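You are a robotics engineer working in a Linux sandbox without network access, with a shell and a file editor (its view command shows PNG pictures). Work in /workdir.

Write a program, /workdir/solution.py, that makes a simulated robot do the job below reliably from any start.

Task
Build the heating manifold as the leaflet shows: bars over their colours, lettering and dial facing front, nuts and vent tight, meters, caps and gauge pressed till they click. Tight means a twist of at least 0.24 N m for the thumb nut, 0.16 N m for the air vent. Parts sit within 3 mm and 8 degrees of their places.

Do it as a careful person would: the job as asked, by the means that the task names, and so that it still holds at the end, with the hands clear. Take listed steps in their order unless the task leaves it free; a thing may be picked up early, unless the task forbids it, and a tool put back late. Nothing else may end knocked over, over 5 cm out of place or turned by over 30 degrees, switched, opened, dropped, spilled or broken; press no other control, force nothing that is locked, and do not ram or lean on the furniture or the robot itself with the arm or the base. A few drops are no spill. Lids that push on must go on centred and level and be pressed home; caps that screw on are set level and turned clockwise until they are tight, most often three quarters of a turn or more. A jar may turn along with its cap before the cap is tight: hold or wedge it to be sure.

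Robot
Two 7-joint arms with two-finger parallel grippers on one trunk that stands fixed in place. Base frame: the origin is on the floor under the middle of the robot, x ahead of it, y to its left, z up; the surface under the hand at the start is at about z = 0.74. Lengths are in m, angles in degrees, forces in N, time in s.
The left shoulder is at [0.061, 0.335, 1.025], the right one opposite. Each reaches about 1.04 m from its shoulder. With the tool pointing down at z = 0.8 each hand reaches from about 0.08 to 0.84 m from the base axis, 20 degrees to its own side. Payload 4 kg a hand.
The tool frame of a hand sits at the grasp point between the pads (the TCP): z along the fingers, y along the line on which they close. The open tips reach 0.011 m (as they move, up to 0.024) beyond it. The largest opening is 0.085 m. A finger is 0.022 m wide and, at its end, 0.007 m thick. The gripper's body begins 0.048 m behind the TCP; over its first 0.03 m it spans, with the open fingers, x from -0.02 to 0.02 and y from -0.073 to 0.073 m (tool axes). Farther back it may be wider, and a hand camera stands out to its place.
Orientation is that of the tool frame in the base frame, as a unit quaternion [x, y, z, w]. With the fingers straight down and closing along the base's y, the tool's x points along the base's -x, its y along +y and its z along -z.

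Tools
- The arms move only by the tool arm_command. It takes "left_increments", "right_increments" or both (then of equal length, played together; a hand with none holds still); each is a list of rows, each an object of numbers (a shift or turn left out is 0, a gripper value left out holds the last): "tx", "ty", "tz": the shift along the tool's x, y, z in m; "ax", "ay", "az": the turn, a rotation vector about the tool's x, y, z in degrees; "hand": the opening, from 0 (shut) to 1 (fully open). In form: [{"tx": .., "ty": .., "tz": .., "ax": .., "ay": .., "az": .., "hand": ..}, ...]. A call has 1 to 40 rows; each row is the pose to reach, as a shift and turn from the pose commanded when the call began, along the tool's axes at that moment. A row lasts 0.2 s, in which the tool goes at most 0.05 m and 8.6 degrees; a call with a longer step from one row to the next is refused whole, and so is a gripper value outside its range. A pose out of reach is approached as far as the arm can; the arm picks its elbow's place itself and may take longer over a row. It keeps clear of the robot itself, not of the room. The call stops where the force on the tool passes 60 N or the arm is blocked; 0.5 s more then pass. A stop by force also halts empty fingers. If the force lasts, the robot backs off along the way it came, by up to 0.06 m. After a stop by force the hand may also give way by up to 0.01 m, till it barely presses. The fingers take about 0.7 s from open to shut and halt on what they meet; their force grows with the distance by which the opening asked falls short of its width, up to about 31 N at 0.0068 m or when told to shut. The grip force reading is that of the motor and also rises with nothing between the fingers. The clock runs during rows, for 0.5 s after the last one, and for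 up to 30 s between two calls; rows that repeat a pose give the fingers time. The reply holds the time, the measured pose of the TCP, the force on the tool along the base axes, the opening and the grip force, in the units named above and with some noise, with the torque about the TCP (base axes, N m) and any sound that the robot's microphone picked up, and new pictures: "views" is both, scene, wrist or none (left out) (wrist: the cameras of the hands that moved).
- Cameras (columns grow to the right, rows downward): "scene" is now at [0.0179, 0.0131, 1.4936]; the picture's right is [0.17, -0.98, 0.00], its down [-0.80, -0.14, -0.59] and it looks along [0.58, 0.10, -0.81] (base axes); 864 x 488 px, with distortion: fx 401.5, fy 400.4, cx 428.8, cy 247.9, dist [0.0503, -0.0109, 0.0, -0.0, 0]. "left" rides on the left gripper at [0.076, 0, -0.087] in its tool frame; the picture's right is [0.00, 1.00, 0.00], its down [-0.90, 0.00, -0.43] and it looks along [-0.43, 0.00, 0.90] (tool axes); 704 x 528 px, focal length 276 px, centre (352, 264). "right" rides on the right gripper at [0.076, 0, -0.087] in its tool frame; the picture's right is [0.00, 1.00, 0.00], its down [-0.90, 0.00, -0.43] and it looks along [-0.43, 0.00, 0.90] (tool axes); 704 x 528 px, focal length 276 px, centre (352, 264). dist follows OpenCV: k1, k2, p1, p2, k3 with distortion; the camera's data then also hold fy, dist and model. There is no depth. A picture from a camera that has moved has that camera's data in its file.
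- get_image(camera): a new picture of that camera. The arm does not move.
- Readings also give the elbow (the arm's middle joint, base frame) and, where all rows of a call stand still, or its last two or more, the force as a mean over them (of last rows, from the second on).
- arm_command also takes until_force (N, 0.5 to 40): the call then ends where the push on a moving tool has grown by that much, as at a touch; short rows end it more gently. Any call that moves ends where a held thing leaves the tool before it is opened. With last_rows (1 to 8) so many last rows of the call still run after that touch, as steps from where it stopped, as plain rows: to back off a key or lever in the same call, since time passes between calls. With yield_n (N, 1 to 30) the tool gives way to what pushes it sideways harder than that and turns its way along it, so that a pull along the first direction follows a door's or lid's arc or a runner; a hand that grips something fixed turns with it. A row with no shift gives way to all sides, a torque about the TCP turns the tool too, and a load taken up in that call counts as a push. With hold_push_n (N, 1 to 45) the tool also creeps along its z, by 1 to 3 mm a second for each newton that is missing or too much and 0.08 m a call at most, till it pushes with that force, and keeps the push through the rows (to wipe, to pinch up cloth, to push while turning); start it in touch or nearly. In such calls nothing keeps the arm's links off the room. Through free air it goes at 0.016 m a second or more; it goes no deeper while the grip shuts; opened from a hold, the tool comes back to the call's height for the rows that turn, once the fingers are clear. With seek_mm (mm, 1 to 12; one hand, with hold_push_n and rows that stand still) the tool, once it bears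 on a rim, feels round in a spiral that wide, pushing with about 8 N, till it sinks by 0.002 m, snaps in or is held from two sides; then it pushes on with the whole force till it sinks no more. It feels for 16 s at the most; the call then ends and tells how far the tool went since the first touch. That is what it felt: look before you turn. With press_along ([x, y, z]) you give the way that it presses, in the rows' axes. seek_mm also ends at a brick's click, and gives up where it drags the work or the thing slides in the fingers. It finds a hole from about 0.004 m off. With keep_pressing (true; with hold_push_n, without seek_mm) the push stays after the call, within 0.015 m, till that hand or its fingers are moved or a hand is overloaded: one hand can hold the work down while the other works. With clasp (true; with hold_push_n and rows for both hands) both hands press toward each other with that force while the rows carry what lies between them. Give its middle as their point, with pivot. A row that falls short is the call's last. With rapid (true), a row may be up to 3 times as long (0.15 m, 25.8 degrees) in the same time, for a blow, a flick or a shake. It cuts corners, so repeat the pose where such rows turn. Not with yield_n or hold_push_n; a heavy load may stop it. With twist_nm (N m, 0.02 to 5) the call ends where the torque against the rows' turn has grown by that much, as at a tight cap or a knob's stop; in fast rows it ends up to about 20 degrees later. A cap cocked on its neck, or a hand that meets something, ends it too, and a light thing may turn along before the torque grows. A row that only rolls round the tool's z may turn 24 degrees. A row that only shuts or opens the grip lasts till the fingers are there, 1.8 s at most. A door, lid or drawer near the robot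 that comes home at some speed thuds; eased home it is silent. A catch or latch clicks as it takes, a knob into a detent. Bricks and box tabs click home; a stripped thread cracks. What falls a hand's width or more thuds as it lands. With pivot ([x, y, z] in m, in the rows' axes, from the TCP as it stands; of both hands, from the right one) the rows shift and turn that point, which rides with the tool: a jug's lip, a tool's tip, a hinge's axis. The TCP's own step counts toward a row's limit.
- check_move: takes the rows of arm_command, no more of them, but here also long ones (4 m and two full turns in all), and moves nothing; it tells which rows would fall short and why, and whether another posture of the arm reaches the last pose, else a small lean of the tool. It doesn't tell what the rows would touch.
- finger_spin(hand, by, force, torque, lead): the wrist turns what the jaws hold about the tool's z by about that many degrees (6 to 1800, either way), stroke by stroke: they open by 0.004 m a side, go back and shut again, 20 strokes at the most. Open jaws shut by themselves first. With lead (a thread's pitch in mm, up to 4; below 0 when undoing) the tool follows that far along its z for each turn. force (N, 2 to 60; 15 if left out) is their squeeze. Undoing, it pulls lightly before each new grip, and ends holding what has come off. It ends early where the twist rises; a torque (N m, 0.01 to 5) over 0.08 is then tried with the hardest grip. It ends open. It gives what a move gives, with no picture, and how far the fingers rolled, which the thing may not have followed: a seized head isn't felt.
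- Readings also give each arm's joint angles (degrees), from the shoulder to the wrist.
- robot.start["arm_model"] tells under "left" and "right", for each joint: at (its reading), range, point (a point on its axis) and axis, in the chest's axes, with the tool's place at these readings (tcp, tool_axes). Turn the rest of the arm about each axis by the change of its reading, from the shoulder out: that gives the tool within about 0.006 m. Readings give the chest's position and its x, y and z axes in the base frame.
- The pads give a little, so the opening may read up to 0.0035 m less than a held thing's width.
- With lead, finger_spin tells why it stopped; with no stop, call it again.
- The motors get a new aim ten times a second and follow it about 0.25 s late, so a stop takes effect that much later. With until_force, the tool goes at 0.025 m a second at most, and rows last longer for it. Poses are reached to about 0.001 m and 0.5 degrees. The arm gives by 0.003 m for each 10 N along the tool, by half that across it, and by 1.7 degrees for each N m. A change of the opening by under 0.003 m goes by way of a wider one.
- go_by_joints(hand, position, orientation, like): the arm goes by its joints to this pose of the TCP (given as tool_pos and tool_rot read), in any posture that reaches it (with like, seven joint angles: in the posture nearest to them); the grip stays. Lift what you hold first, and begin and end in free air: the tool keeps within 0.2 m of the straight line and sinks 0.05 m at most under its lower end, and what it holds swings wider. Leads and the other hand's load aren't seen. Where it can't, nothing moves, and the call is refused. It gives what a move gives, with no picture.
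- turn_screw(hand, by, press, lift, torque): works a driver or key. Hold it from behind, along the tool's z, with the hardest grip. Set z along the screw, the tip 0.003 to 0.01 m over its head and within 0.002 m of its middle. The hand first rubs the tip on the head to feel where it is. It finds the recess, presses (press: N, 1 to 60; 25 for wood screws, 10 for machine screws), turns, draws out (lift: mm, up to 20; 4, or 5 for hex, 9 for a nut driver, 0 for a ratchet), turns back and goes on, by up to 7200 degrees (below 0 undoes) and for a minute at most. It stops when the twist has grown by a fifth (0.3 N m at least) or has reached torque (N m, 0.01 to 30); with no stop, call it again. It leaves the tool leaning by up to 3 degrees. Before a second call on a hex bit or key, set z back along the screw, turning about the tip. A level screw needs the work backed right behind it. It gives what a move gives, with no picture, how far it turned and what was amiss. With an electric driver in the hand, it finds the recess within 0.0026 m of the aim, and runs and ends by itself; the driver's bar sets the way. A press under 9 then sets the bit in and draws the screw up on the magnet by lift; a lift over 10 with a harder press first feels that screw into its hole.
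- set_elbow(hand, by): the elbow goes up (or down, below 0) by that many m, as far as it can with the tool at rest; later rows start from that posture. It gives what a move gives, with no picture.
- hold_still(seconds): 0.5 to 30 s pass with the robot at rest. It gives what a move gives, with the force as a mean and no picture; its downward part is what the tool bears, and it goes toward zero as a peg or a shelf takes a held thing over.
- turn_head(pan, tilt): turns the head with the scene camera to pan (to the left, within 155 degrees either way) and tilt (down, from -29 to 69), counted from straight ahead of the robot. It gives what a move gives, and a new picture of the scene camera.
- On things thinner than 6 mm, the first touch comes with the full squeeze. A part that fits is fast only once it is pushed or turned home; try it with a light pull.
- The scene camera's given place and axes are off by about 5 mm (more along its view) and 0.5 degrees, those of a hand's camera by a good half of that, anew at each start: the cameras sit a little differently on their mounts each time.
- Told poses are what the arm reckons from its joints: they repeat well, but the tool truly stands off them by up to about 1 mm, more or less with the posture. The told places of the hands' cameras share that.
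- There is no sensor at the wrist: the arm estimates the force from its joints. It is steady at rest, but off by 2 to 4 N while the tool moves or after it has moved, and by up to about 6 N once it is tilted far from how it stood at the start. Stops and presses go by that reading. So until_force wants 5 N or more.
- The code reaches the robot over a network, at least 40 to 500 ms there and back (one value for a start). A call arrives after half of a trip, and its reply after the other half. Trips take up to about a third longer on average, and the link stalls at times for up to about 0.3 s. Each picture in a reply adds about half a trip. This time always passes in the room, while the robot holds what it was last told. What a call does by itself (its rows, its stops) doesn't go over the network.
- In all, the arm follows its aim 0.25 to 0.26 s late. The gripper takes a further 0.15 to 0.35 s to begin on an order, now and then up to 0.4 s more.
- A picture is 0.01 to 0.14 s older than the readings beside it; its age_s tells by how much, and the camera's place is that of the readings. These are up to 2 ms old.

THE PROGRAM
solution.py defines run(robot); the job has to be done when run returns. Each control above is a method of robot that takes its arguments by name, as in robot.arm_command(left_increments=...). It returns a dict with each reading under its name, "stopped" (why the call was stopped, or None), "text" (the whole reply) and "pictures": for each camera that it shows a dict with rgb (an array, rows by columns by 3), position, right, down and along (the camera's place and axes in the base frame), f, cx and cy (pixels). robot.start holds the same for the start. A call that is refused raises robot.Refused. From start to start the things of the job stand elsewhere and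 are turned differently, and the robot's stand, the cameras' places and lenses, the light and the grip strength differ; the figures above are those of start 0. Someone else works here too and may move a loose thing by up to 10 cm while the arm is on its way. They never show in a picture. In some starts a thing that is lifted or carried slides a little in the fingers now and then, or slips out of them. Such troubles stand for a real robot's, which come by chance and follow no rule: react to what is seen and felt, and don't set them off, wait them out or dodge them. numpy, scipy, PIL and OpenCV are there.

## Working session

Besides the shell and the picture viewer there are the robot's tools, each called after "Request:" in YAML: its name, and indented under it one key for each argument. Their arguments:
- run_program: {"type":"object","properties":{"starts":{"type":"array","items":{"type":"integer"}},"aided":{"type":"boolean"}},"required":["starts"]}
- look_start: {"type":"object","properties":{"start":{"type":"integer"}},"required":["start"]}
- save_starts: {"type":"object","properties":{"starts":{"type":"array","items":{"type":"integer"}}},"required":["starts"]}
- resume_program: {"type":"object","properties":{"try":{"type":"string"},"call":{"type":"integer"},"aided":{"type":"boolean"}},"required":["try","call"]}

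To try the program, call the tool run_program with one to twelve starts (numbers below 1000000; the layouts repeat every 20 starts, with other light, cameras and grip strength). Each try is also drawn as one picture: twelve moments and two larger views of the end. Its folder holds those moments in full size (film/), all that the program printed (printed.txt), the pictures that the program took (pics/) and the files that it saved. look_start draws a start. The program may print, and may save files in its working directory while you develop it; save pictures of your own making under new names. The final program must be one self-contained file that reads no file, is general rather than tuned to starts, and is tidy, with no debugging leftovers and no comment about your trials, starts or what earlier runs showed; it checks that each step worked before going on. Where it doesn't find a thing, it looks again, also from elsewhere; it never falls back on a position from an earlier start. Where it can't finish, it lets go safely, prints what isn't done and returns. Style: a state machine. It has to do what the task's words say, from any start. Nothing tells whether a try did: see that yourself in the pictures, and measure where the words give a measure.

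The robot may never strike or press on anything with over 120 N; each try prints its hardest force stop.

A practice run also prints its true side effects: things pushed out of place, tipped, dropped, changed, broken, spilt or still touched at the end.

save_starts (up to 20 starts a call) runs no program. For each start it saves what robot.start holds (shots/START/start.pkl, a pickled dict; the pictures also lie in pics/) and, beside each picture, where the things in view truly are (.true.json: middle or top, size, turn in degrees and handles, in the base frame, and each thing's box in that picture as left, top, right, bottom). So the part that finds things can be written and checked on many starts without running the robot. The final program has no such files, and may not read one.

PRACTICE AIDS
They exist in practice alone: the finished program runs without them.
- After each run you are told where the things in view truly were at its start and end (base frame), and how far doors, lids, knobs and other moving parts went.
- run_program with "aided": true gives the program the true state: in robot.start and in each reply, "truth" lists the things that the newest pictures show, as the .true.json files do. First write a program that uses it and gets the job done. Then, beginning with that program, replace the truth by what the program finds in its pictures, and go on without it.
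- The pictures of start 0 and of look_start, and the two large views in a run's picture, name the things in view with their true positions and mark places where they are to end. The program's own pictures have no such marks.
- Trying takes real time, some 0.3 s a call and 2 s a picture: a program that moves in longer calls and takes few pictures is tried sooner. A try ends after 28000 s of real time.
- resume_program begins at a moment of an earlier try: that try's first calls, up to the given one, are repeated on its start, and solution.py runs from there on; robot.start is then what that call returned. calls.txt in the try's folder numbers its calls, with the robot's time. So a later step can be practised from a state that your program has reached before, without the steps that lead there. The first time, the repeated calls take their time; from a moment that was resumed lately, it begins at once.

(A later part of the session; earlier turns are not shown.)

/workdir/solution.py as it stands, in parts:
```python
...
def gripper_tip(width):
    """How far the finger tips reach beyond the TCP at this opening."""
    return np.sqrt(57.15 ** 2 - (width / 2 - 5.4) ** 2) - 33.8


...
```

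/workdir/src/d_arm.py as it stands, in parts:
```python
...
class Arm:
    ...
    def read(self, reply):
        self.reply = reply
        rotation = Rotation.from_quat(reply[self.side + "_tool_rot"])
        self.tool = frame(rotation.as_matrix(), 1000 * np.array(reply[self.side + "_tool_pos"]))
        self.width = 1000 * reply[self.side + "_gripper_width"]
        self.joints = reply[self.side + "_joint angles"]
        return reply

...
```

Request:
run_program:
  starts: [0,2]
  aided: true

```text
start 0: the program ran to its end; ended at 128 s after 63 calls; force stops 0; side effects: none; picture: runs/007_start0/film.png
truly, at the start (base frame, m): manifold bracket middle [0.616, 0.057, 0.789], turned -87.0 degrees; red manifold bar middle [0.738, 0.44, 0.78], turned -97.0 degrees; blue manifold bar middle [0.666, 0.449, 0.78], turned -97.0 degrees; clamp strap middle [0.464, 0.347, 0.748], turned 85.0 degrees; clamp strap middle [0.363, 0.064, 0.748], turned -169.0 degrees; red lock collar middle [0.482, 0.123, 0.752], turned 165.0 degrees; valve insert middle [0.438, -0.07, 0.755], turned 133.0 degrees; red lock collar middle [0.493, -0.203, 0.752], turned -5.0 degrees; valve insert middle [0.809, -0.411, 0.755], turned -171.0 degrees; red lock collar middle [0.826, -0.283, 0.752], turned -145.0 degrees; valve insert middle [0.638, -0.136, 0.755], turned -61.0 degrees; thumb nut middle [0.437, 0.448, 0.749], turned -100.0 degrees; thumb nut middle [0.545, 0.473, 0.749], turned -97.0 degrees; flow meter middle [0.735, -0.2, 0.775], turned -93.0 degrees; blue valve cap middle [0.561, -0.182, 0.759], turned 29.0 degrees; flow meter middle [0.732, -0.26, 0.775], turned -93.0 degrees
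truly, at the end (base frame, m): manifold bracket middle [0.616, 0.057, 0.789], turned -87.0 degrees; red manifold bar middle [0.738, 0.44, 0.78], turned -97.0 degrees; blue manifold bar middle [0.666, 0.449, 0.78], turned -97.0 degrees; clamp strap middle [0.464, 0.347, 0.748], turned 85.0 degrees; clamp strap middle [0.363, 0.064, 0.748], turned -169.0 degrees; red lock collar middle [0.482, 0.123, 0.752], turned 165.0 degrees; valve insert middle [0.438, -0.07, 0.755], turned 133.0 degrees; red lock collar middle [0.493, -0.203, 0.752], turned -5.0 degrees; valve insert middle [0.809, -0.411, 0.755], turned -171.0 degrees; red lock collar middle [0.826, -0.283, 0.752], turned -145.0 degrees; valve insert middle [0.638, -0.136, 0.755], turned -61.0 degrees; thumb nut middle [0.437, 0.448, 0.749], turned -100.0 degrees; thumb nut middle [0.545, 0.473, 0.749], turned -97.0 degrees; flow meter middle [0.735, -0.2, 0.775], turned -93.0 degrees; blue valve cap middle [0.561, -0.182, 0.759], turned 29.0 degrees; flow meter middle [0.732, -0.26, 0.775], turned -93.0 degrees
park left 6.7 [-3.2, 4.6, 8.1, 103.0, -0.6, 72.3, 11.0]
park right 13.5 [-42.5, 6.9, -35.7, 101.8, 4.1, 72.6, 6.2]
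back left 20.3 [8.4, 40.7, 5.0, 59.4, -1.9, 65.4, -4.4]
cal left 25.5 [15.1, 50.0, -27.3, 54.3, 20.8, 79.4, 109.9]
cal left 28.2 [36.3, 64.4, -6.4, 23.7, 21.2, 101.6, 48.9]
cal left 31.2 [23.4, 30.2, -3.7, 92.0, 2.7, 37.6, -1.5]
cal left 34.1 [15.4, 64.4, 3.5, 23.4, -18.5, 101.7, -48.6]
cal left 36.9 [35.1, 48.4, 21.8, 54.6, -16.3, 79.5, -110.7]
back right 44.1 [5.0, 40.8, -1.8, 59.2, 3.1, 65.3, -7.0]
cal right 47.7 [38.3, 59.7, 14.6, 29.6, -12.1, 91.4, -116.4]
cal right 50.7 [22.5, 63.4, -3.8, 25.8, -14.1, 88.7, -46.8]
cal right 53.8 [30.8, 37.4, -7.1, 78.7, 6.7, 44.3, -4.7]
cal right 56.8 [44.1, 63.1, -8.7, 26.6, 24.7, 88.9, 44.6]
cal right 60.1 [29.6, 61.8, -25.7, 27.7, 22.6, 93.0, 113.7]
[1.7 0.7 0.9] [1.6 0.6 0.9] [1.6 0.6 0.8] [-0.3 -0.1  0.2] [-0.2  0.5 -0.1] [ 0.3 -0.6 -0.4] [ 0.3 -0.3 -0.2] [-0.3  0.7  0. ] [-0.5 -0.5  0.1]
[0.6 0.8 0.4] [0.2 0.7 0.3] [0.1 0.7 0.2] [-0.1 -0.1  0. ] [ 0.4  0.2 -0.2] [0.2 0.  0.2] [0.4 0.  0.6] [-1.   0.1 -0.5] [ 0.2  0.  -0.5]
[ 0.  -0.5 -0.3] [-0.2 -0.1  0.4] [-0.2 -0.1  0.2] [ 0.2 -0.3  0.2] [ 0.1 -0.5 -0.5] [0.  0.5 0.7] [0.3 0.2 0. ] [0.  0.2 0. ] [ 0.  -1.1 -0.1]
[-0.3  0.4  0.5] [-0.5  0.4  0.7] [-0.5  0.4  0.6] [ 0.6  0.7 -1.3] [-0.3 -0.6  0.4] [-0.1 -0.2  0. ] [-0.1  0.2  0.6] [ 0.3 -0.2 -0.5] [0.3 0.7 0.4]
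0.0
stopped in row 12 (right hand): the force on the tool changed by as much as was asked; the commanded pose now lies on the row's line, as far along as the tool got [ 399.9 -299.8  763.9] [0.3, 2.2, 1.6]
stopped in row 6 (right hand): the force on the tool changed by as much as was asked; the commanded pose now lies on the row's line, as far along as the tool got [ 400.3 -300.4  763.8] [-0.4, 0.0, 1.2]

start 2: the program ran to its end; ended at 70 s after 20 calls; force stops 0; side effects: none; picture: runs/007_start2/film.png
truly, at the start (base frame, m): manifold bracket middle [0.57, -0.075, 0.789], turned 24.0 degrees; red manifold bar middle [0.795, 0.257, 0.78], turned -90.0 degrees; blue manifold bar middle [0.723, 0.257, 0.78], turned -90.0 degrees; clamp strap middle [0.493, 0.174, 0.748], turned -124.0 degrees; clamp strap middle [0.387, 0.295, 0.748], turned -164.0 degrees; red lock collar middle [0.497, -0.346, 0.752], turned 43.0 degrees; valve insert middle [0.888, -0.392, 0.755], turned 96.0 degrees; red lock collar middle [0.524, -0.414, 0.752], turned -54.0 degrees; valve insert middle [0.603, -0.342, 0.755], turned 17.0 degrees; red lock collar middle [0.54, -0.569, 0.752], turned 121.0 degrees; valve insert middle [0.392, -0.339, 0.755], turned -92.0 degrees; thumb nut middle [0.5, 0.26, 0.749], turned -149.0 degrees; thumb nut middle [0.538, 0.333, 0.749], turned -142.0 degrees; flow meter middle [0.786, -0.331, 0.775], turned -88.0 degrees; blue valve cap middle [0.69, -0.253, 0.759], turned -7.0 degrees; flow meter middle [0.788, -0.391, 0.775], turned -88.0 degrees
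truly, at the end (base frame, m): manifold bracket middle [0.57, -0.075, 0.789], turned 24.0 degrees; red manifold bar middle [0.795, 0.257, 0.78], turned -90.0 degrees; blue manifold bar middle [0.723, 0.257, 0.78], turned -90.0 degrees; clamp strap middle [0.493, 0.174, 0.748], turned -124.0 degrees; clamp strap middle [0.387, 0.295, 0.748], turned -164.0 degrees; red lock collar middle [0.497, -0.346, 0.752], turned 43.0 degrees; valve insert middle [0.888, -0.392, 0.755], turned 96.0 degrees; red lock collar middle [0.524, -0.414, 0.752], turned -54.0 degrees; valve insert middle [0.603, -0.342, 0.755], turned 17.0 degrees; red lock collar middle [0.54, -0.569, 0.752], turned 121.0 degrees; valve insert middle [0.392, -0.339, 0.755], turned -92.0 degrees; thumb nut middle [0.5, 0.26, 0.749], turned -149.0 degrees; thumb nut middle [0.538, 0.333, 0.749], turned -142.0 degrees; flow meter middle [0.786, -0.331, 0.775], turned -88.0 degrees; blue valve cap middle [0.69, -0.253, 0.759], turned -7.0 degrees; flow meter middle [0.788, -0.391, 0.775], turned -88.0 degrees
park left 6.7 [-3.3, 4.6, 7.9, 103.0, -0.6, 72.3, 11.3]
park right 13.6 [21.7, 4.5, 35.2, 103.7, -2.7, 72.5, 14.0]
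back left 21.1 [8.1, 40.5, 4.9, 59.9, -2.1, 64.8, -4.1]
cal left 26.8 [30.0, 56.0, -27.5, 41.4, 22.5, 86.3, 111.0]
cal left 29.9 [48.0, 63.8, -8.2, 24.7, 23.4, 95.2, 46.9]
cal left 33.7 [34.5, 34.4, -6.2, 84.4, 5.4, 41.6, -3.6]
cal left 36.8 [26.9, 63.7, -0.6, 24.5, -15.7, 94.8, -47.7]
cal left 39.8 [44.1, 54.0, 17.5, 42.2, -13.8, 85.5, -113.4]
back right 47.4 [5.2, 40.2, -1.2, 60.1, 2.7, 64.5, -6.8]
cal right 51.9 [36.4, 41.0, 19.3, 69.0, -13.3, 72.0, -110.3]
cal right 54.6 [14.4, 57.6, -0.1, 38.8, -14.4, 97.4, -47.6]
cal right 57.8 [19.9, 25.0, -9.0, 101.4, 7.3, 34.1, -5.4]
cal right 61.0 [34.2, 57.6, -14.6, 40.2, 25.9, 97.7, 43.4]
cal right 63.8 [9.4, 45.4, -35.8, 67.3, 25.7, 74.9, 103.8]
```

```bash
cd /workdir && ls -la --time-style=full-iso runs/007_start0/solution.py runs/007_start0/film.png runs/007_start2/solution.py runs/007_start2/film.png && sed -i 's/- 5.4) \*\* 2) - 33.8/- 5.4) ** 2) - 32.9/' src/b_parts.py
python3 - <<'EOF'
s=open('/workdir/solution.py').read()
s=s.replace("        print(tag,a.side,a.reply['time_s'],a.joints)\n","")
s=s[:s.index("    if abs(B[0]-616)<2:")]
open('/workdir/solution.py','w').write(s)
EOF
```

```text
-rw-r--r-- 1 agent agent 1530573 1970-01-01 00:00:00.000000000 +0000 runs/007_start0/film.png
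-rw-r--r-- 1 agent agent   24930 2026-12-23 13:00:16.222539930 +0000 runs/007_start0/solution.py
-rw-r--r-- 1 agent agent 1551642 1970-01-01 00:00:00.000000000 +0000 runs/007_start2/film.png
-rw-r--r-- 1 agent agent   24930 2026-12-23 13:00:16.365341416 +0000 runs/007_start2/solution.py
```

Request:
run_program:
  starts: [1,3,4,5,7,10,12,14,16,19]
  aided: true

```text
start 1: the program ran to its end; ended at 66 s after 19 calls; force stops 0; side effects: none; picture: runs/008_start1/film.png
truly, at the start (base frame, m): manifold bracket middle [0.591, 0.057, 0.789], turned -24.0 degrees; red manifold bar middle [0.781, 0.37, 0.78], turned -88.0 degrees; blue manifold bar middle [0.709, 0.368, 0.78], turned -88.0 degrees; clamp strap middle [0.403, 0.309, 0.748], turned 70.0 degrees; clamp strap middle [0.426, 0.468, 0.748], turned 157.0 degrees; red lock collar middle [0.778, -0.419, 0.752], turned -118.0 degrees; valve insert middle [0.427, -0.342, 0.755], turned 29.0 degrees; red lock collar middle [0.564, -0.418, 0.752], turned -127.0 degrees; valve insert middle [0.884, -0.25, 0.755], turned -89.0 degrees; red lock collar middle [0.386, -0.224, 0.752], turned 114.0 degrees; valve insert middle [0.53, -0.119, 0.755], turned 7.0 degrees; thumb nut middle [0.556, 0.373, 0.749], turned -59.0 degrees; thumb nut middle [0.624, 0.341, 0.749], turned -22.0 degrees; flow meter middle [0.776, -0.133, 0.775], turned -92.0 degrees; blue valve cap middle [0.593, -0.142, 0.759], turned -92.0 degrees; flow meter middle [0.774, -0.193, 0.775], turned -92.0 degrees
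truly, at the end (base frame, m): manifold bracket middle [0.591, 0.057, 0.789], turned -24.0 degrees; red manifold bar middle [0.781, 0.37, 0.78], turned -88.0 degrees; blue manifold bar middle [0.709, 0.368, 0.78], turned -88.0 degrees; clamp strap middle [0.403, 0.309, 0.748], turned 70.0 degrees; clamp strap middle [0.426, 0.468, 0.748], turned 157.0 degrees; red lock collar middle [0.778, -0.419, 0.752], turned -118.0 degrees; valve insert middle [0.427, -0.342, 0.755], turned 29.0 degrees; red lock collar middle [0.564, -0.418, 0.752], turned -127.0 degrees; valve insert middle [0.884, -0.25, 0.755], turned -89.0 degrees; red lock collar middle [0.386, -0.224, 0.752], turned 114.0 degrees; valve insert middle [0.53, -0.119, 0.755], turned 7.0 degrees; thumb nut middle [0.556, 0.373, 0.749], turned -59.0 degrees; thumb nut middle [0.624, 0.341, 0.749], turned -22.0 degrees; flow meter middle [0.776, -0.133, 0.775], turned -92.0 degrees; blue valve cap middle [0.593, -0.142, 0.759], turned -92.0 degrees; flow meter middle [0.774, -0.193, 0.775], turned -92.0 degrees

start 3: the program ran to its end; ended at 68 s after 20 calls; force stops 0; side effects: none; picture: runs/008_start3/film.png
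truly, at the start (base frame, m): manifold bracket middle [0.408, 0.132, 0.789], turned -165.0 degrees; red manifold bar middle [0.729, 0.401, 0.78], turned -87.0 degrees; blue manifold bar middle [0.658, 0.397, 0.78], turned -87.0 degrees; clamp strap middle [0.65, 0.027, 0.748], turned 42.0 degrees; clamp strap middle [0.438, 0.393, 0.748], turned -42.0 degrees; red lock collar middle [0.421, -0.117, 0.752], turned 107.0 degrees; valve insert middle [0.498, -0.084, 0.755], turned 162.0 degrees; red lock collar middle [0.657, -0.513, 0.752], turned 167.0 degrees; valve insert middle [0.621, -0.091, 0.755], turned 92.0 degrees; red lock collar middle [0.388, -0.434, 0.752], turned -59.0 degrees; valve insert middle [0.566, -0.434, 0.755], turned -85.0 degrees; thumb nut middle [0.581, 0.332, 0.749], turned -94.0 degrees; thumb nut middle [0.464, 0.291, 0.749], turned -79.0 degrees; flow meter middle [0.722, -0.233, 0.775], turned -85.0 degrees; blue valve cap middle [0.564, -0.247, 0.759], turned -97.0 degrees; flow meter middle [0.727, -0.292, 0.775], turned -85.0 degrees
truly, at the end (base frame, m): manifold bracket middle [0.408, 0.132, 0.789], turned -165.0 degrees; red manifold bar middle [0.729, 0.401, 0.78], turned -87.0 degrees; blue manifold bar middle [0.658, 0.397, 0.78], turned -87.0 degrees; clamp strap middle [0.65, 0.027, 0.748], turned 42.0 degrees; clamp strap middle [0.438, 0.393, 0.748], turned -42.0 degrees; red lock collar middle [0.421, -0.117, 0.752], turned 107.0 degrees; valve insert middle [0.498, -0.084, 0.755], turned 162.0 degrees; red lock collar middle [0.657, -0.513, 0.752], turned 167.0 degrees; valve insert middle [0.621, -0.091, 0.755], turned 92.0 degrees; red lock collar middle [0.388, -0.434, 0.752], turned -59.0 degrees; valve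 insert middle [0.566, -0.434, 0.755], turned -85.0 degrees; thumb nut middle [0.581, 0.332, 0.749], turned -94.0 degrees; thumb nut middle [0.464, 0.291, 0.749], turned -79.0 degrees; flow meter middle [0.722, -0.233, 0.775], turned -85.0 degrees; blue valve cap middle [0.564, -0.247, 0.759], turned -97.0 degrees; flow meter middle [0.727, -0.292, 0.775], turned -85.0 degrees

start 4: the program ran to its end; ended at 65 s after 20 calls; force stops 0; side effects: none; picture: runs/008_start4/film.png
truly, at the start (base frame, m): manifold bracket middle [0.492, -0.035, 0.789], turned 88.0 degrees; red manifold bar middle [0.746, 0.295, 0.78], turned -90.0 degrees; blue manifold bar middle [0.674, 0.295, 0.78], turned -90.0 degrees; clamp strap middle [0.44, 0.17, 0.748], turned -86.0 degrees; clamp strap middle [0.59, 0.199, 0.748], turned -26.0 degrees; red lock collar middle [0.374, -0.372, 0.752], turned -91.0 degrees; valve insert middle [0.824, -0.366, 0.755], turned 40.0 degrees; red lock collar middle [0.724, -0.063, 0.752], turned -176.0 degrees; valve insert middle [0.665, -0.059, 0.755], turned -53.0 degrees; red lock collar middle [0.463, -0.394, 0.752], turned 138.0 degrees; valve insert middle [0.757, -0.16, 0.755], turned 35.0 degrees; thumb nut middle [0.429, 0.307, 0.749], turned -126.0 degrees; thumb nut middle [0.59, 0.317, 0.749], turned -146.0 degrees; flow meter middle [0.73, -0.288, 0.775], turned -90.0 degrees; blue valve cap middle [0.502, -0.287, 0.759], turned -99.0 degrees; flow meter middle [0.729, -0.348, 0.775], turned -90.0 degrees
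truly, at the end (base frame, m): manifold bracket middle [0.492, -0.035, 0.789], turned 88.0 degrees; red manifold bar middle [0.746, 0.295, 0.78], turned -90.0 degrees; blue manifold bar middle [0.674, 0.295, 0.78], turned -90.0 degrees; clamp strap middle [0.44, 0.17, 0.748], turned -86.0 degrees; clamp strap middle [0.59, 0.199, 0.748], turned -26.0 degrees; red lock collar middle [0.374, -0.372, 0.752], turned -91.0 degrees; valve insert middle [0.824, -0.366, 0.755], turned 40.0 degrees; red lock collar middle [0.724, -0.063, 0.752], turned -176.0 degrees; valve insert middle [0.665, -0.059, 0.755], turned -53.0 degrees; red lock collar middle [0.463, -0.394, 0.752], turned 138.0 degrees; valve insert middle [0.757, -0.16, 0.755], turned 35.0 degrees; thumb nut middle [0.429, 0.307, 0.749], turned -126.0 degrees; thumb nut middle [0.59, 0.317, 0.749], turned -146.0 degrees; flow meter middle [0.73, -0.288, 0.775], turned -90.0 degrees; blue valve cap middle [0.502, -0.287, 0.759], turned -99.0 degrees; flow meter middle [0.729, -0.348, 0.775], turned -90.0 degrees

start 5: the program ran to its end; ended at 65 s after 20 calls; force stops 0; side effects: none; picture: runs/008_start5/film.png
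truly, at the start (base frame, m): manifold bracket middle [0.572, 0.041, 0.789], turned -88.0 degrees; red manifold bar middle [0.733, 0.396, 0.78], turned -94.0 degrees; blue manifold bar middle [0.661, 0.4, 0.78], turned -94.0 degrees; clamp strap middle [0.404, 0.081, 0.748], turned -136.0 degrees; clamp strap middle [0.49, 0.283, 0.748], turned -4.0 degrees; red lock collar middle [0.554, -0.425, 0.752], turned 115.0 degrees; valve insert middle [0.492, -0.278, 0.755], turned 47.0 degrees; red lock collar middle [0.737, 0.024, 0.752], turned -145.0 degrees; valve insert middle [0.806, -0.271, 0.755], turned -172.0 degrees; red lock collar middle [0.674, -0.481, 0.752], turned 35.0 degrees; valve insert middle [0.714, 0.138, 0.755], turned -103.0 degrees; thumb nut middle [0.472, 0.396, 0.749], turned -120.0 degrees; thumb nut middle [0.538, 0.489, 0.749], turned -69.0 degrees; flow meter middle [0.731, -0.175, 0.775], turned -90.0 degrees; blue valve cap middle [0.511, -0.201, 0.759], turned 54.0 degrees; flow meter middle [0.732, -0.235, 0.775], turned -90.0 degrees
truly, at the end (base frame, m): manifold bracket middle [0.572, 0.041, 0.789], turned -88.0 degrees; red manifold bar middle [0.733, 0.396, 0.78], turned -94.0 degrees; blue manifold bar middle [0.661, 0.4, 0.78], turned -94.0 degrees; clamp strap middle [0.404, 0.081, 0.748], turned -136.0 degrees; clamp strap middle [0.49, 0.283, 0.748], turned -4.0 degrees; red lock collar middle [0.554, -0.425, 0.752], turned 115.0 degrees; valve insert middle [0.492, -0.278, 0.755], turned 47.0 degrees; red lock collar middle [0.737, 0.024, 0.752], turned -145.0 degrees; valve insert middle [0.806, -0.271, 0.755], turned -172.0 degrees; red lock collar middle [0.674, -0.481, 0.752], turned 35.0 degrees; valve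 insert middle [0.714, 0.138, 0.755], turned -103.0 degrees; thumb nut middle [0.472, 0.396, 0.749], turned -120.0 degrees; thumb nut middle [0.538, 0.489, 0.749], turned -69.0 degrees; flow meter middle [0.731, -0.175, 0.775], turned -90.0 degrees; blue valve cap middle [0.511, -0.201, 0.759], turned 54.0 degrees; flow meter middle [0.732, -0.235, 0.775], turned -90.0 degrees

start 7: the program ran to its end; ended at 68 s after 20 calls; force stops 0; side effects: none; picture: runs/008_start7/film.png
truly, at the start (base frame, m): manifold bracket middle [0.45, 0.115, 0.789], turned -102.0 degrees; red manifold bar middle [0.782, 0.339, 0.78], turned -90.0 degrees; blue manifold bar middle [0.71, 0.339, 0.78], turned -90.0 degrees; clamp strap middle [0.52, 0.333, 0.748], turned 101.0 degrees; clamp strap middle [0.686, 0.131, 0.748], turned 76.0 degrees; red lock collar middle [0.62, -0.085, 0.752], turned -176.0 degrees; valve insert middle [0.878, -0.343, 0.755], turned 45.0 degrees; red lock collar middle [0.608, -0.002, 0.752], turned -104.0 degrees; valve insert middle [0.701, -0.027, 0.755], turned -151.0 degrees; red lock collar middle [0.604, -0.265, 0.752], turned -104.0 degrees; valve insert middle [0.557, -0.221, 0.755], turned 83.0 degrees; thumb nut middle [0.534, 0.489, 0.749], turned -65.0 degrees; thumb nut middle [0.597, 0.479, 0.749], turned -85.0 degrees; flow meter middle [0.782, -0.175, 0.775], turned -90.0 degrees; blue valve cap middle [0.591, -0.155, 0.759], turned -65.0 degrees; flow meter middle [0.782, -0.235, 0.775], turned -90.0 degrees
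truly, at the end (base frame, m): manifold bracket middle [0.45, 0.115, 0.789], turned -102.0 degrees; red manifold bar middle [0.782, 0.339, 0.78], turned -90.0 degrees; blue manifold bar middle [0.71, 0.339, 0.78], turned -90.0 degrees; clamp strap middle [0.52, 0.333, 0.748], turned 101.0 degrees; clamp strap middle [0.686, 0.131, 0.748], turned 76.0 degrees; red lock collar middle [0.62, -0.085, 0.752], turned -176.0 degrees; valve insert middle [0.878, -0.343, 0.755], turned 45.0 degrees; red lock collar middle [0.608, -0.002, 0.752], turned -104.0 degrees; valve insert middle [0.701, -0.027, 0.755], turned -151.0 degrees; red lock collar middle [0.604, -0.265, 0.752], turned -104.0 degrees; valve insert middle [0.557, -0.221, 0.755], turned 83.0 degrees; thumb nut middle [0.534, 0.489, 0.749], turned -65.0 degrees; thumb nut middle [0.597, 0.479, 0.749], turned -85.0 degrees; flow meter middle [0.782, -0.175, 0.775], turned -90.0 degrees; blue valve cap middle [0.591, -0.155, 0.759], turned -65.0 degrees; flow meter middle [0.782, -0.235, 0.775], turned -90.0 degrees

start 10: the program ran to its end; ended at 64 s after 20 calls; force stops 0; side effects: none; picture: runs/008_start10/film.png
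truly, at the start (base frame, m): manifold bracket middle [0.63, -0.044, 0.789], turned -88.0 degrees; red manifold bar middle [0.791, 0.29, 0.78], turned -90.0 degrees; blue manifold bar middle [0.719, 0.29, 0.78], turned -90.0 degrees; clamp strap middle [0.47, 0.111, 0.748], turned 14.0 degrees; clamp strap middle [0.763, -0.006, 0.748], turned 12.0 degrees; red lock collar middle [0.541, -0.465, 0.752], turned 113.0 degrees; valve insert middle [0.458, -0.092, 0.755], turned -64.0 degrees; red lock collar middle [0.444, -0.376, 0.752], turned 71.0 degrees; valve insert middle [0.791, -0.115, 0.755], turned -129.0 degrees; red lock collar middle [0.659, -0.555, 0.752], turned 89.0 degrees; valve insert middle [0.831, -0.399, 0.755], turned -131.0 degrees; thumb nut middle [0.625, 0.231, 0.749], turned -12.0 degrees; thumb nut middle [0.654, 0.348, 0.749], turned -59.0 degrees; flow meter middle [0.76, -0.279, 0.775], turned -90.0 degrees; blue valve cap middle [0.63, -0.275, 0.759], turned -66.0 degrees; flow meter middle [0.76, -0.339, 0.775], turned -90.0 degrees
truly, at the end (base frame, m): manifold bracket middle [0.63, -0.044, 0.789], turned -88.0 degrees; red manifold bar middle [0.791, 0.29, 0.78], turned -90.0 degrees; blue manifold bar middle [0.719, 0.29, 0.78], turned -90.0 degrees; clamp strap middle [0.47, 0.111, 0.748], turned 14.0 degrees; clamp strap middle [0.763, -0.006, 0.748], turned 12.0 degrees; red lock collar middle [0.541, -0.465, 0.752], turned 113.0 degrees; valve insert middle [0.458, -0.092, 0.755], turned -64.0 degrees; red lock collar middle [0.444, -0.376, 0.752], turned 71.0 degrees; valve insert middle [0.791, -0.115, 0.755], turned -129.0 degrees; red lock collar middle [0.659, -0.555, 0.752], turned 89.0 degrees; valve insert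 middle [0.831, -0.399, 0.755], turned -131.0 degrees; thumb nut middle [0.625, 0.231, 0.749], turned -12.0 degrees; thumb nut middle [0.654, 0.348, 0.749], turned -59.0 degrees; flow meter middle [0.76, -0.279, 0.775], turned -90.0 degrees; blue valve cap middle [0.63, -0.275, 0.759], turned -66.0 degrees; flow meter middle [0.76, -0.339, 0.775], turned -90.0 degrees

start 12: the program ran to its end; ended at 68 s after 20 calls; force stops 0; side effects: none; picture: runs/008_start12/film.png
truly, at the start (base frame, m): manifold bracket middle [0.586, -0.035, 0.789], turned 96.0 degrees; red manifold bar middle [0.798, 0.319, 0.78], turned -90.0 degrees; blue manifold bar middle [0.726, 0.319, 0.78], turned -90.0 degrees; clamp strap middle [0.536, 0.161, 0.748], turned 82.0 degrees; clamp strap middle [0.493, 0.268, 0.748], turned 107.0 degrees; red lock collar middle [0.742, -0.543, 0.752], turned 0.0 degrees; valve insert middle [0.454, -0.419, 0.755], turned 8.0 degrees; red lock collar middle [0.515, -0.478, 0.752], turned -126.0 degrees; valve insert middle [0.838, -0.339, 0.755], turned 11.0 degrees; red lock collar middle [0.807, -0.503, 0.752], turned 109.0 degrees; valve insert middle [0.428, -0.288, 0.755], turned 73.0 degrees; thumb nut middle [0.556, 0.378, 0.749], turned -125.0 degrees; thumb nut middle [0.661, 0.271, 0.749], turned 55.0 degrees; flow meter middle [0.758, -0.247, 0.775], turned -88.0 degrees; blue valve cap middle [0.557, -0.289, 0.759], turned 9.0 degrees; flow meter middle [0.76, -0.307, 0.775], turned -88.0 degrees
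truly, at the end (base frame, m): manifold bracket middle [0.586, -0.035, 0.789], turned 96.0 degrees; red manifold bar middle [0.798, 0.319, 0.78], turned -90.0 degrees; blue manifold bar middle [0.726, 0.319, 0.78], turned -90.0 degrees; clamp strap middle [0.536, 0.161, 0.748], turned 82.0 degrees; clamp strap middle [0.493, 0.268, 0.748], turned 107.0 degrees; red lock collar middle [0.742, -0.543, 0.752], turned 0.0 degrees; valve insert middle [0.454, -0.419, 0.755], turned 8.0 degrees; red lock collar middle [0.515, -0.478, 0.752], turned -126.0 degrees; valve insert middle [0.838, -0.339, 0.755], turned 11.0 degrees; red lock collar middle [0.807, -0.503, 0.752], turned 109.0 degrees; valve insert middle [0.428, -0.288, 0.755], turned 73.0 degrees; thumb nut middle [0.556, 0.378, 0.749], turned -125.0 degrees; thumb nut middle [0.661, 0.271, 0.749], turned 55.0 degrees; flow meter middle [0.758, -0.247, 0.775], turned -88.0 degrees; blue valve cap middle [0.557, -0.289, 0.759], turned 9.0 degrees; flow meter middle [0.76, -0.307, 0.775], turned -88.0 degrees

start 14: the program ran to its end; ended at 74 s after 20 calls; force stops 0; side effects: none; picture: runs/008_start14/film.png
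truly, at the start (base frame, m): manifold bracket middle [0.596, 0.045, 0.789], turned 157.0 degrees; red manifold bar middle [0.732, 0.395, 0.78], turned -88.0 degrees; blue manifold bar middle [0.66, 0.393, 0.78], turned -88.0 degrees; clamp strap middle [0.491, 0.279, 0.748], turned -11.0 degrees; clamp strap middle [0.323, 0.407, 0.748], turned -177.0 degrees; red lock collar middle [0.523, -0.408, 0.752], turned 93.0 degrees; valve insert middle [0.395, -0.329, 0.755], turned -155.0 degrees; red lock collar middle [0.673, -0.444, 0.752], turned -108.0 degrees; valve insert middle [0.814, -0.291, 0.755], turned -74.0 degrees; red lock collar middle [0.685, -0.508, 0.752], turned -130.0 degrees; valve insert middle [0.549, -0.288, 0.755], turned -51.0 degrees; thumb nut middle [0.51, 0.435, 0.749], turned -122.0 degrees; thumb nut middle [0.576, 0.49, 0.749], turned -113.0 degrees; flow meter middle [0.732, -0.175, 0.775], turned -90.0 degrees; blue valve cap middle [0.5, -0.182, 0.759], turned 36.0 degrees; flow meter middle [0.732, -0.235, 0.775], turned -90.0 degrees
truly, at the end (base frame, m): manifold bracket middle [0.596, 0.045, 0.789], turned 157.0 degrees; red manifold bar middle [0.732, 0.395, 0.78], turned -88.0 degrees; blue manifold bar middle [0.66, 0.393, 0.78], turned -88.0 degrees; clamp strap middle [0.491, 0.279, 0.748], turned -11.0 degrees; clamp strap middle [0.323, 0.407, 0.748], turned -177.0 degrees; red lock collar middle [0.523, -0.408, 0.752], turned 93.0 degrees; valve insert middle [0.395, -0.329, 0.755], turned -155.0 degrees; red lock collar middle [0.673, -0.444, 0.752], turned -108.0 degrees; valve insert middle [0.814, -0.291, 0.755], turned -74.0 degrees; red lock collar middle [0.685, -0.508, 0.752], turned -130.0 degrees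; valve insert middle [0.549, -0.288, 0.755], turned -51.0 degrees; thumb nut middle [0.51, 0.435, 0.749], turned -122.0 degrees; thumb nut middle [0.576, 0.49, 0.749], turned -113.0 degrees; flow meter middle [0.732, -0.175, 0.775], turned -90.0 degrees; blue valve cap middle [0.5, -0.182, 0.759], turned 36.0 degrees; flow meter middle [0.732, -0.235, 0.775], turned -90.0 degrees

start 16: the program ran to its end; ended at 63 s after 19 calls; force stops 0; side effects: none; picture: runs/008_start16/film.png
truly, at the start (base frame, m): manifold bracket middle [0.646, -0.007, 0.789], turned -89.0 degrees; red manifold bar middle [0.788, 0.379, 0.78], turned -91.0 degrees; blue manifold bar middle [0.716, 0.38, 0.78], turned -91.0 degrees; clamp strap middle [0.447, 0.149, 0.748], turned 97.0 degrees; clamp strap middle [0.378, 0.297, 0.748], turned 143.0 degrees; red lock collar middle [0.4, -0.236, 0.752], turned -13.0 degrees; valve insert middle [0.661, -0.46, 0.755], turned 63.0 degrees; red lock collar middle [0.46, -0.314, 0.752], turned -41.0 degrees; valve insert middle [0.801, -0.113, 0.755], turned 175.0 degrees; red lock collar middle [0.455, -0.085, 0.752], turned 115.0 degrees; valve insert middle [0.604, -0.447, 0.755], turned -99.0 degrees; thumb nut middle [0.573, 0.398, 0.749], turned 85.0 degrees; thumb nut middle [0.63, 0.319, 0.749], turned -119.0 degrees; flow meter middle [0.792, -0.224, 0.775], turned -92.0 degrees; blue valve cap middle [0.608, -0.212, 0.759], turned -99.0 degrees; flow meter middle [0.79, -0.284, 0.775], turned -92.0 degrees
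truly, at the end (base frame, m): manifold bracket middle [0.646, -0.007, 0.789], turned -89.0 degrees; red manifold bar middle [0.788, 0.379, 0.78], turned -91.0 degrees; blue manifold bar middle [0.716, 0.38, 0.78], turned -91.0 degrees; clamp strap middle [0.447, 0.149, 0.748], turned 97.0 degrees; clamp strap middle [0.378, 0.297, 0.748], turned 143.0 degrees; red lock collar middle [0.4, -0.236, 0.752], turned -13.0 degrees; valve insert middle [0.661, -0.46, 0.755], turned 63.0 degrees; red lock collar middle [0.46, -0.314, 0.752], turned -41.0 degrees; valve insert middle [0.801, -0.113, 0.755], turned 175.0 degrees; red lock collar middle [0.455, -0.085, 0.752], turned 115.0 degrees; valve insert middle [0.604, -0.447, 0.755], turned -99.0 degrees; thumb nut middle [0.573, 0.398, 0.749], turned 85.0 degrees; thumb nut middle [0.63, 0.319, 0.749], turned -119.0 degrees; flow meter middle [0.792, -0.224, 0.775], turned -92.0 degrees; blue valve cap middle [0.608, -0.212, 0.759], turned -99.0 degrees; flow meter middle [0.79, -0.284, 0.775], turned -92.0 degrees

start 19: the program ran to its end; ended at 62 s after 20 calls; force stops 0; side effects: none; picture: runs/008_start19/film.png
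truly, at the start (base frame, m): manifold bracket middle [0.496, -0.115, 0.789], turned -23.0 degrees; red manifold bar middle [0.735, 0.218, 0.78], turned -87.0 degrees; blue manifold bar middle [0.663, 0.214, 0.78], turned -87.0 degrees; clamp strap middle [0.407, 0.173, 0.748], turned -175.0 degrees; clamp strap middle [0.54, 0.129, 0.748], turned 11.0 degrees; red lock collar middle [0.337, -0.423, 0.752], turned 175.0 degrees; valve insert middle [0.702, -0.125, 0.755], turned 83.0 degrees; red lock collar middle [0.578, -0.643, 0.752], turned -3.0 degrees; valve insert middle [0.837, -0.357, 0.755], turned 148.0 degrees; red lock collar middle [0.451, -0.404, 0.752], turned -114.0 degrees; valve insert middle [0.831, -0.407, 0.755], turned -112.0 degrees; thumb nut middle [0.523, 0.253, 0.749], turned -114.0 degrees; thumb nut middle [0.588, 0.346, 0.749], turned -88.0 degrees; flow meter middle [0.731, -0.338, 0.775], turned -92.0 degrees; blue valve cap middle [0.528, -0.306, 0.759], turned -89.0 degrees; flow meter middle [0.728, -0.398, 0.775], turned -92.0 degrees
truly, at the end (base frame, m): manifold bracket middle [0.496, -0.115, 0.789], turned -23.0 degrees; red manifold bar middle [0.735, 0.218, 0.78], turned -87.0 degrees; blue manifold bar middle [0.663, 0.214, 0.78], turned -87.0 degrees; clamp strap middle [0.407, 0.173, 0.748], turned -175.0 degrees; clamp strap middle [0.54, 0.129, 0.748], turned 11.0 degrees; red lock collar middle [0.337, -0.423, 0.752], turned 175.0 degrees; valve insert middle [0.702, -0.125, 0.755], turned 83.0 degrees; red lock collar middle [0.578, -0.643, 0.752], turned -3.0 degrees; valve insert middle [0.837, -0.357, 0.755], turned 148.0 degrees; red lock collar middle [0.451, -0.404, 0.752], turned -114.0 degrees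; valve insert middle [0.831, -0.407, 0.755], turned -112.0 degrees; thumb nut middle [0.523, 0.253, 0.749], turned -114.0 degrees; thumb nut middle [0.588, 0.346, 0.749], turned -88.0 degrees; flow meter middle [0.731, -0.338, 0.775], turned -92.0 degrees; blue valve cap middle [0.528, -0.306, 0.759], turned -89.0 degrees; flow meter middle [0.728, -0.398, 0.775], turned -92.0 degrees
```

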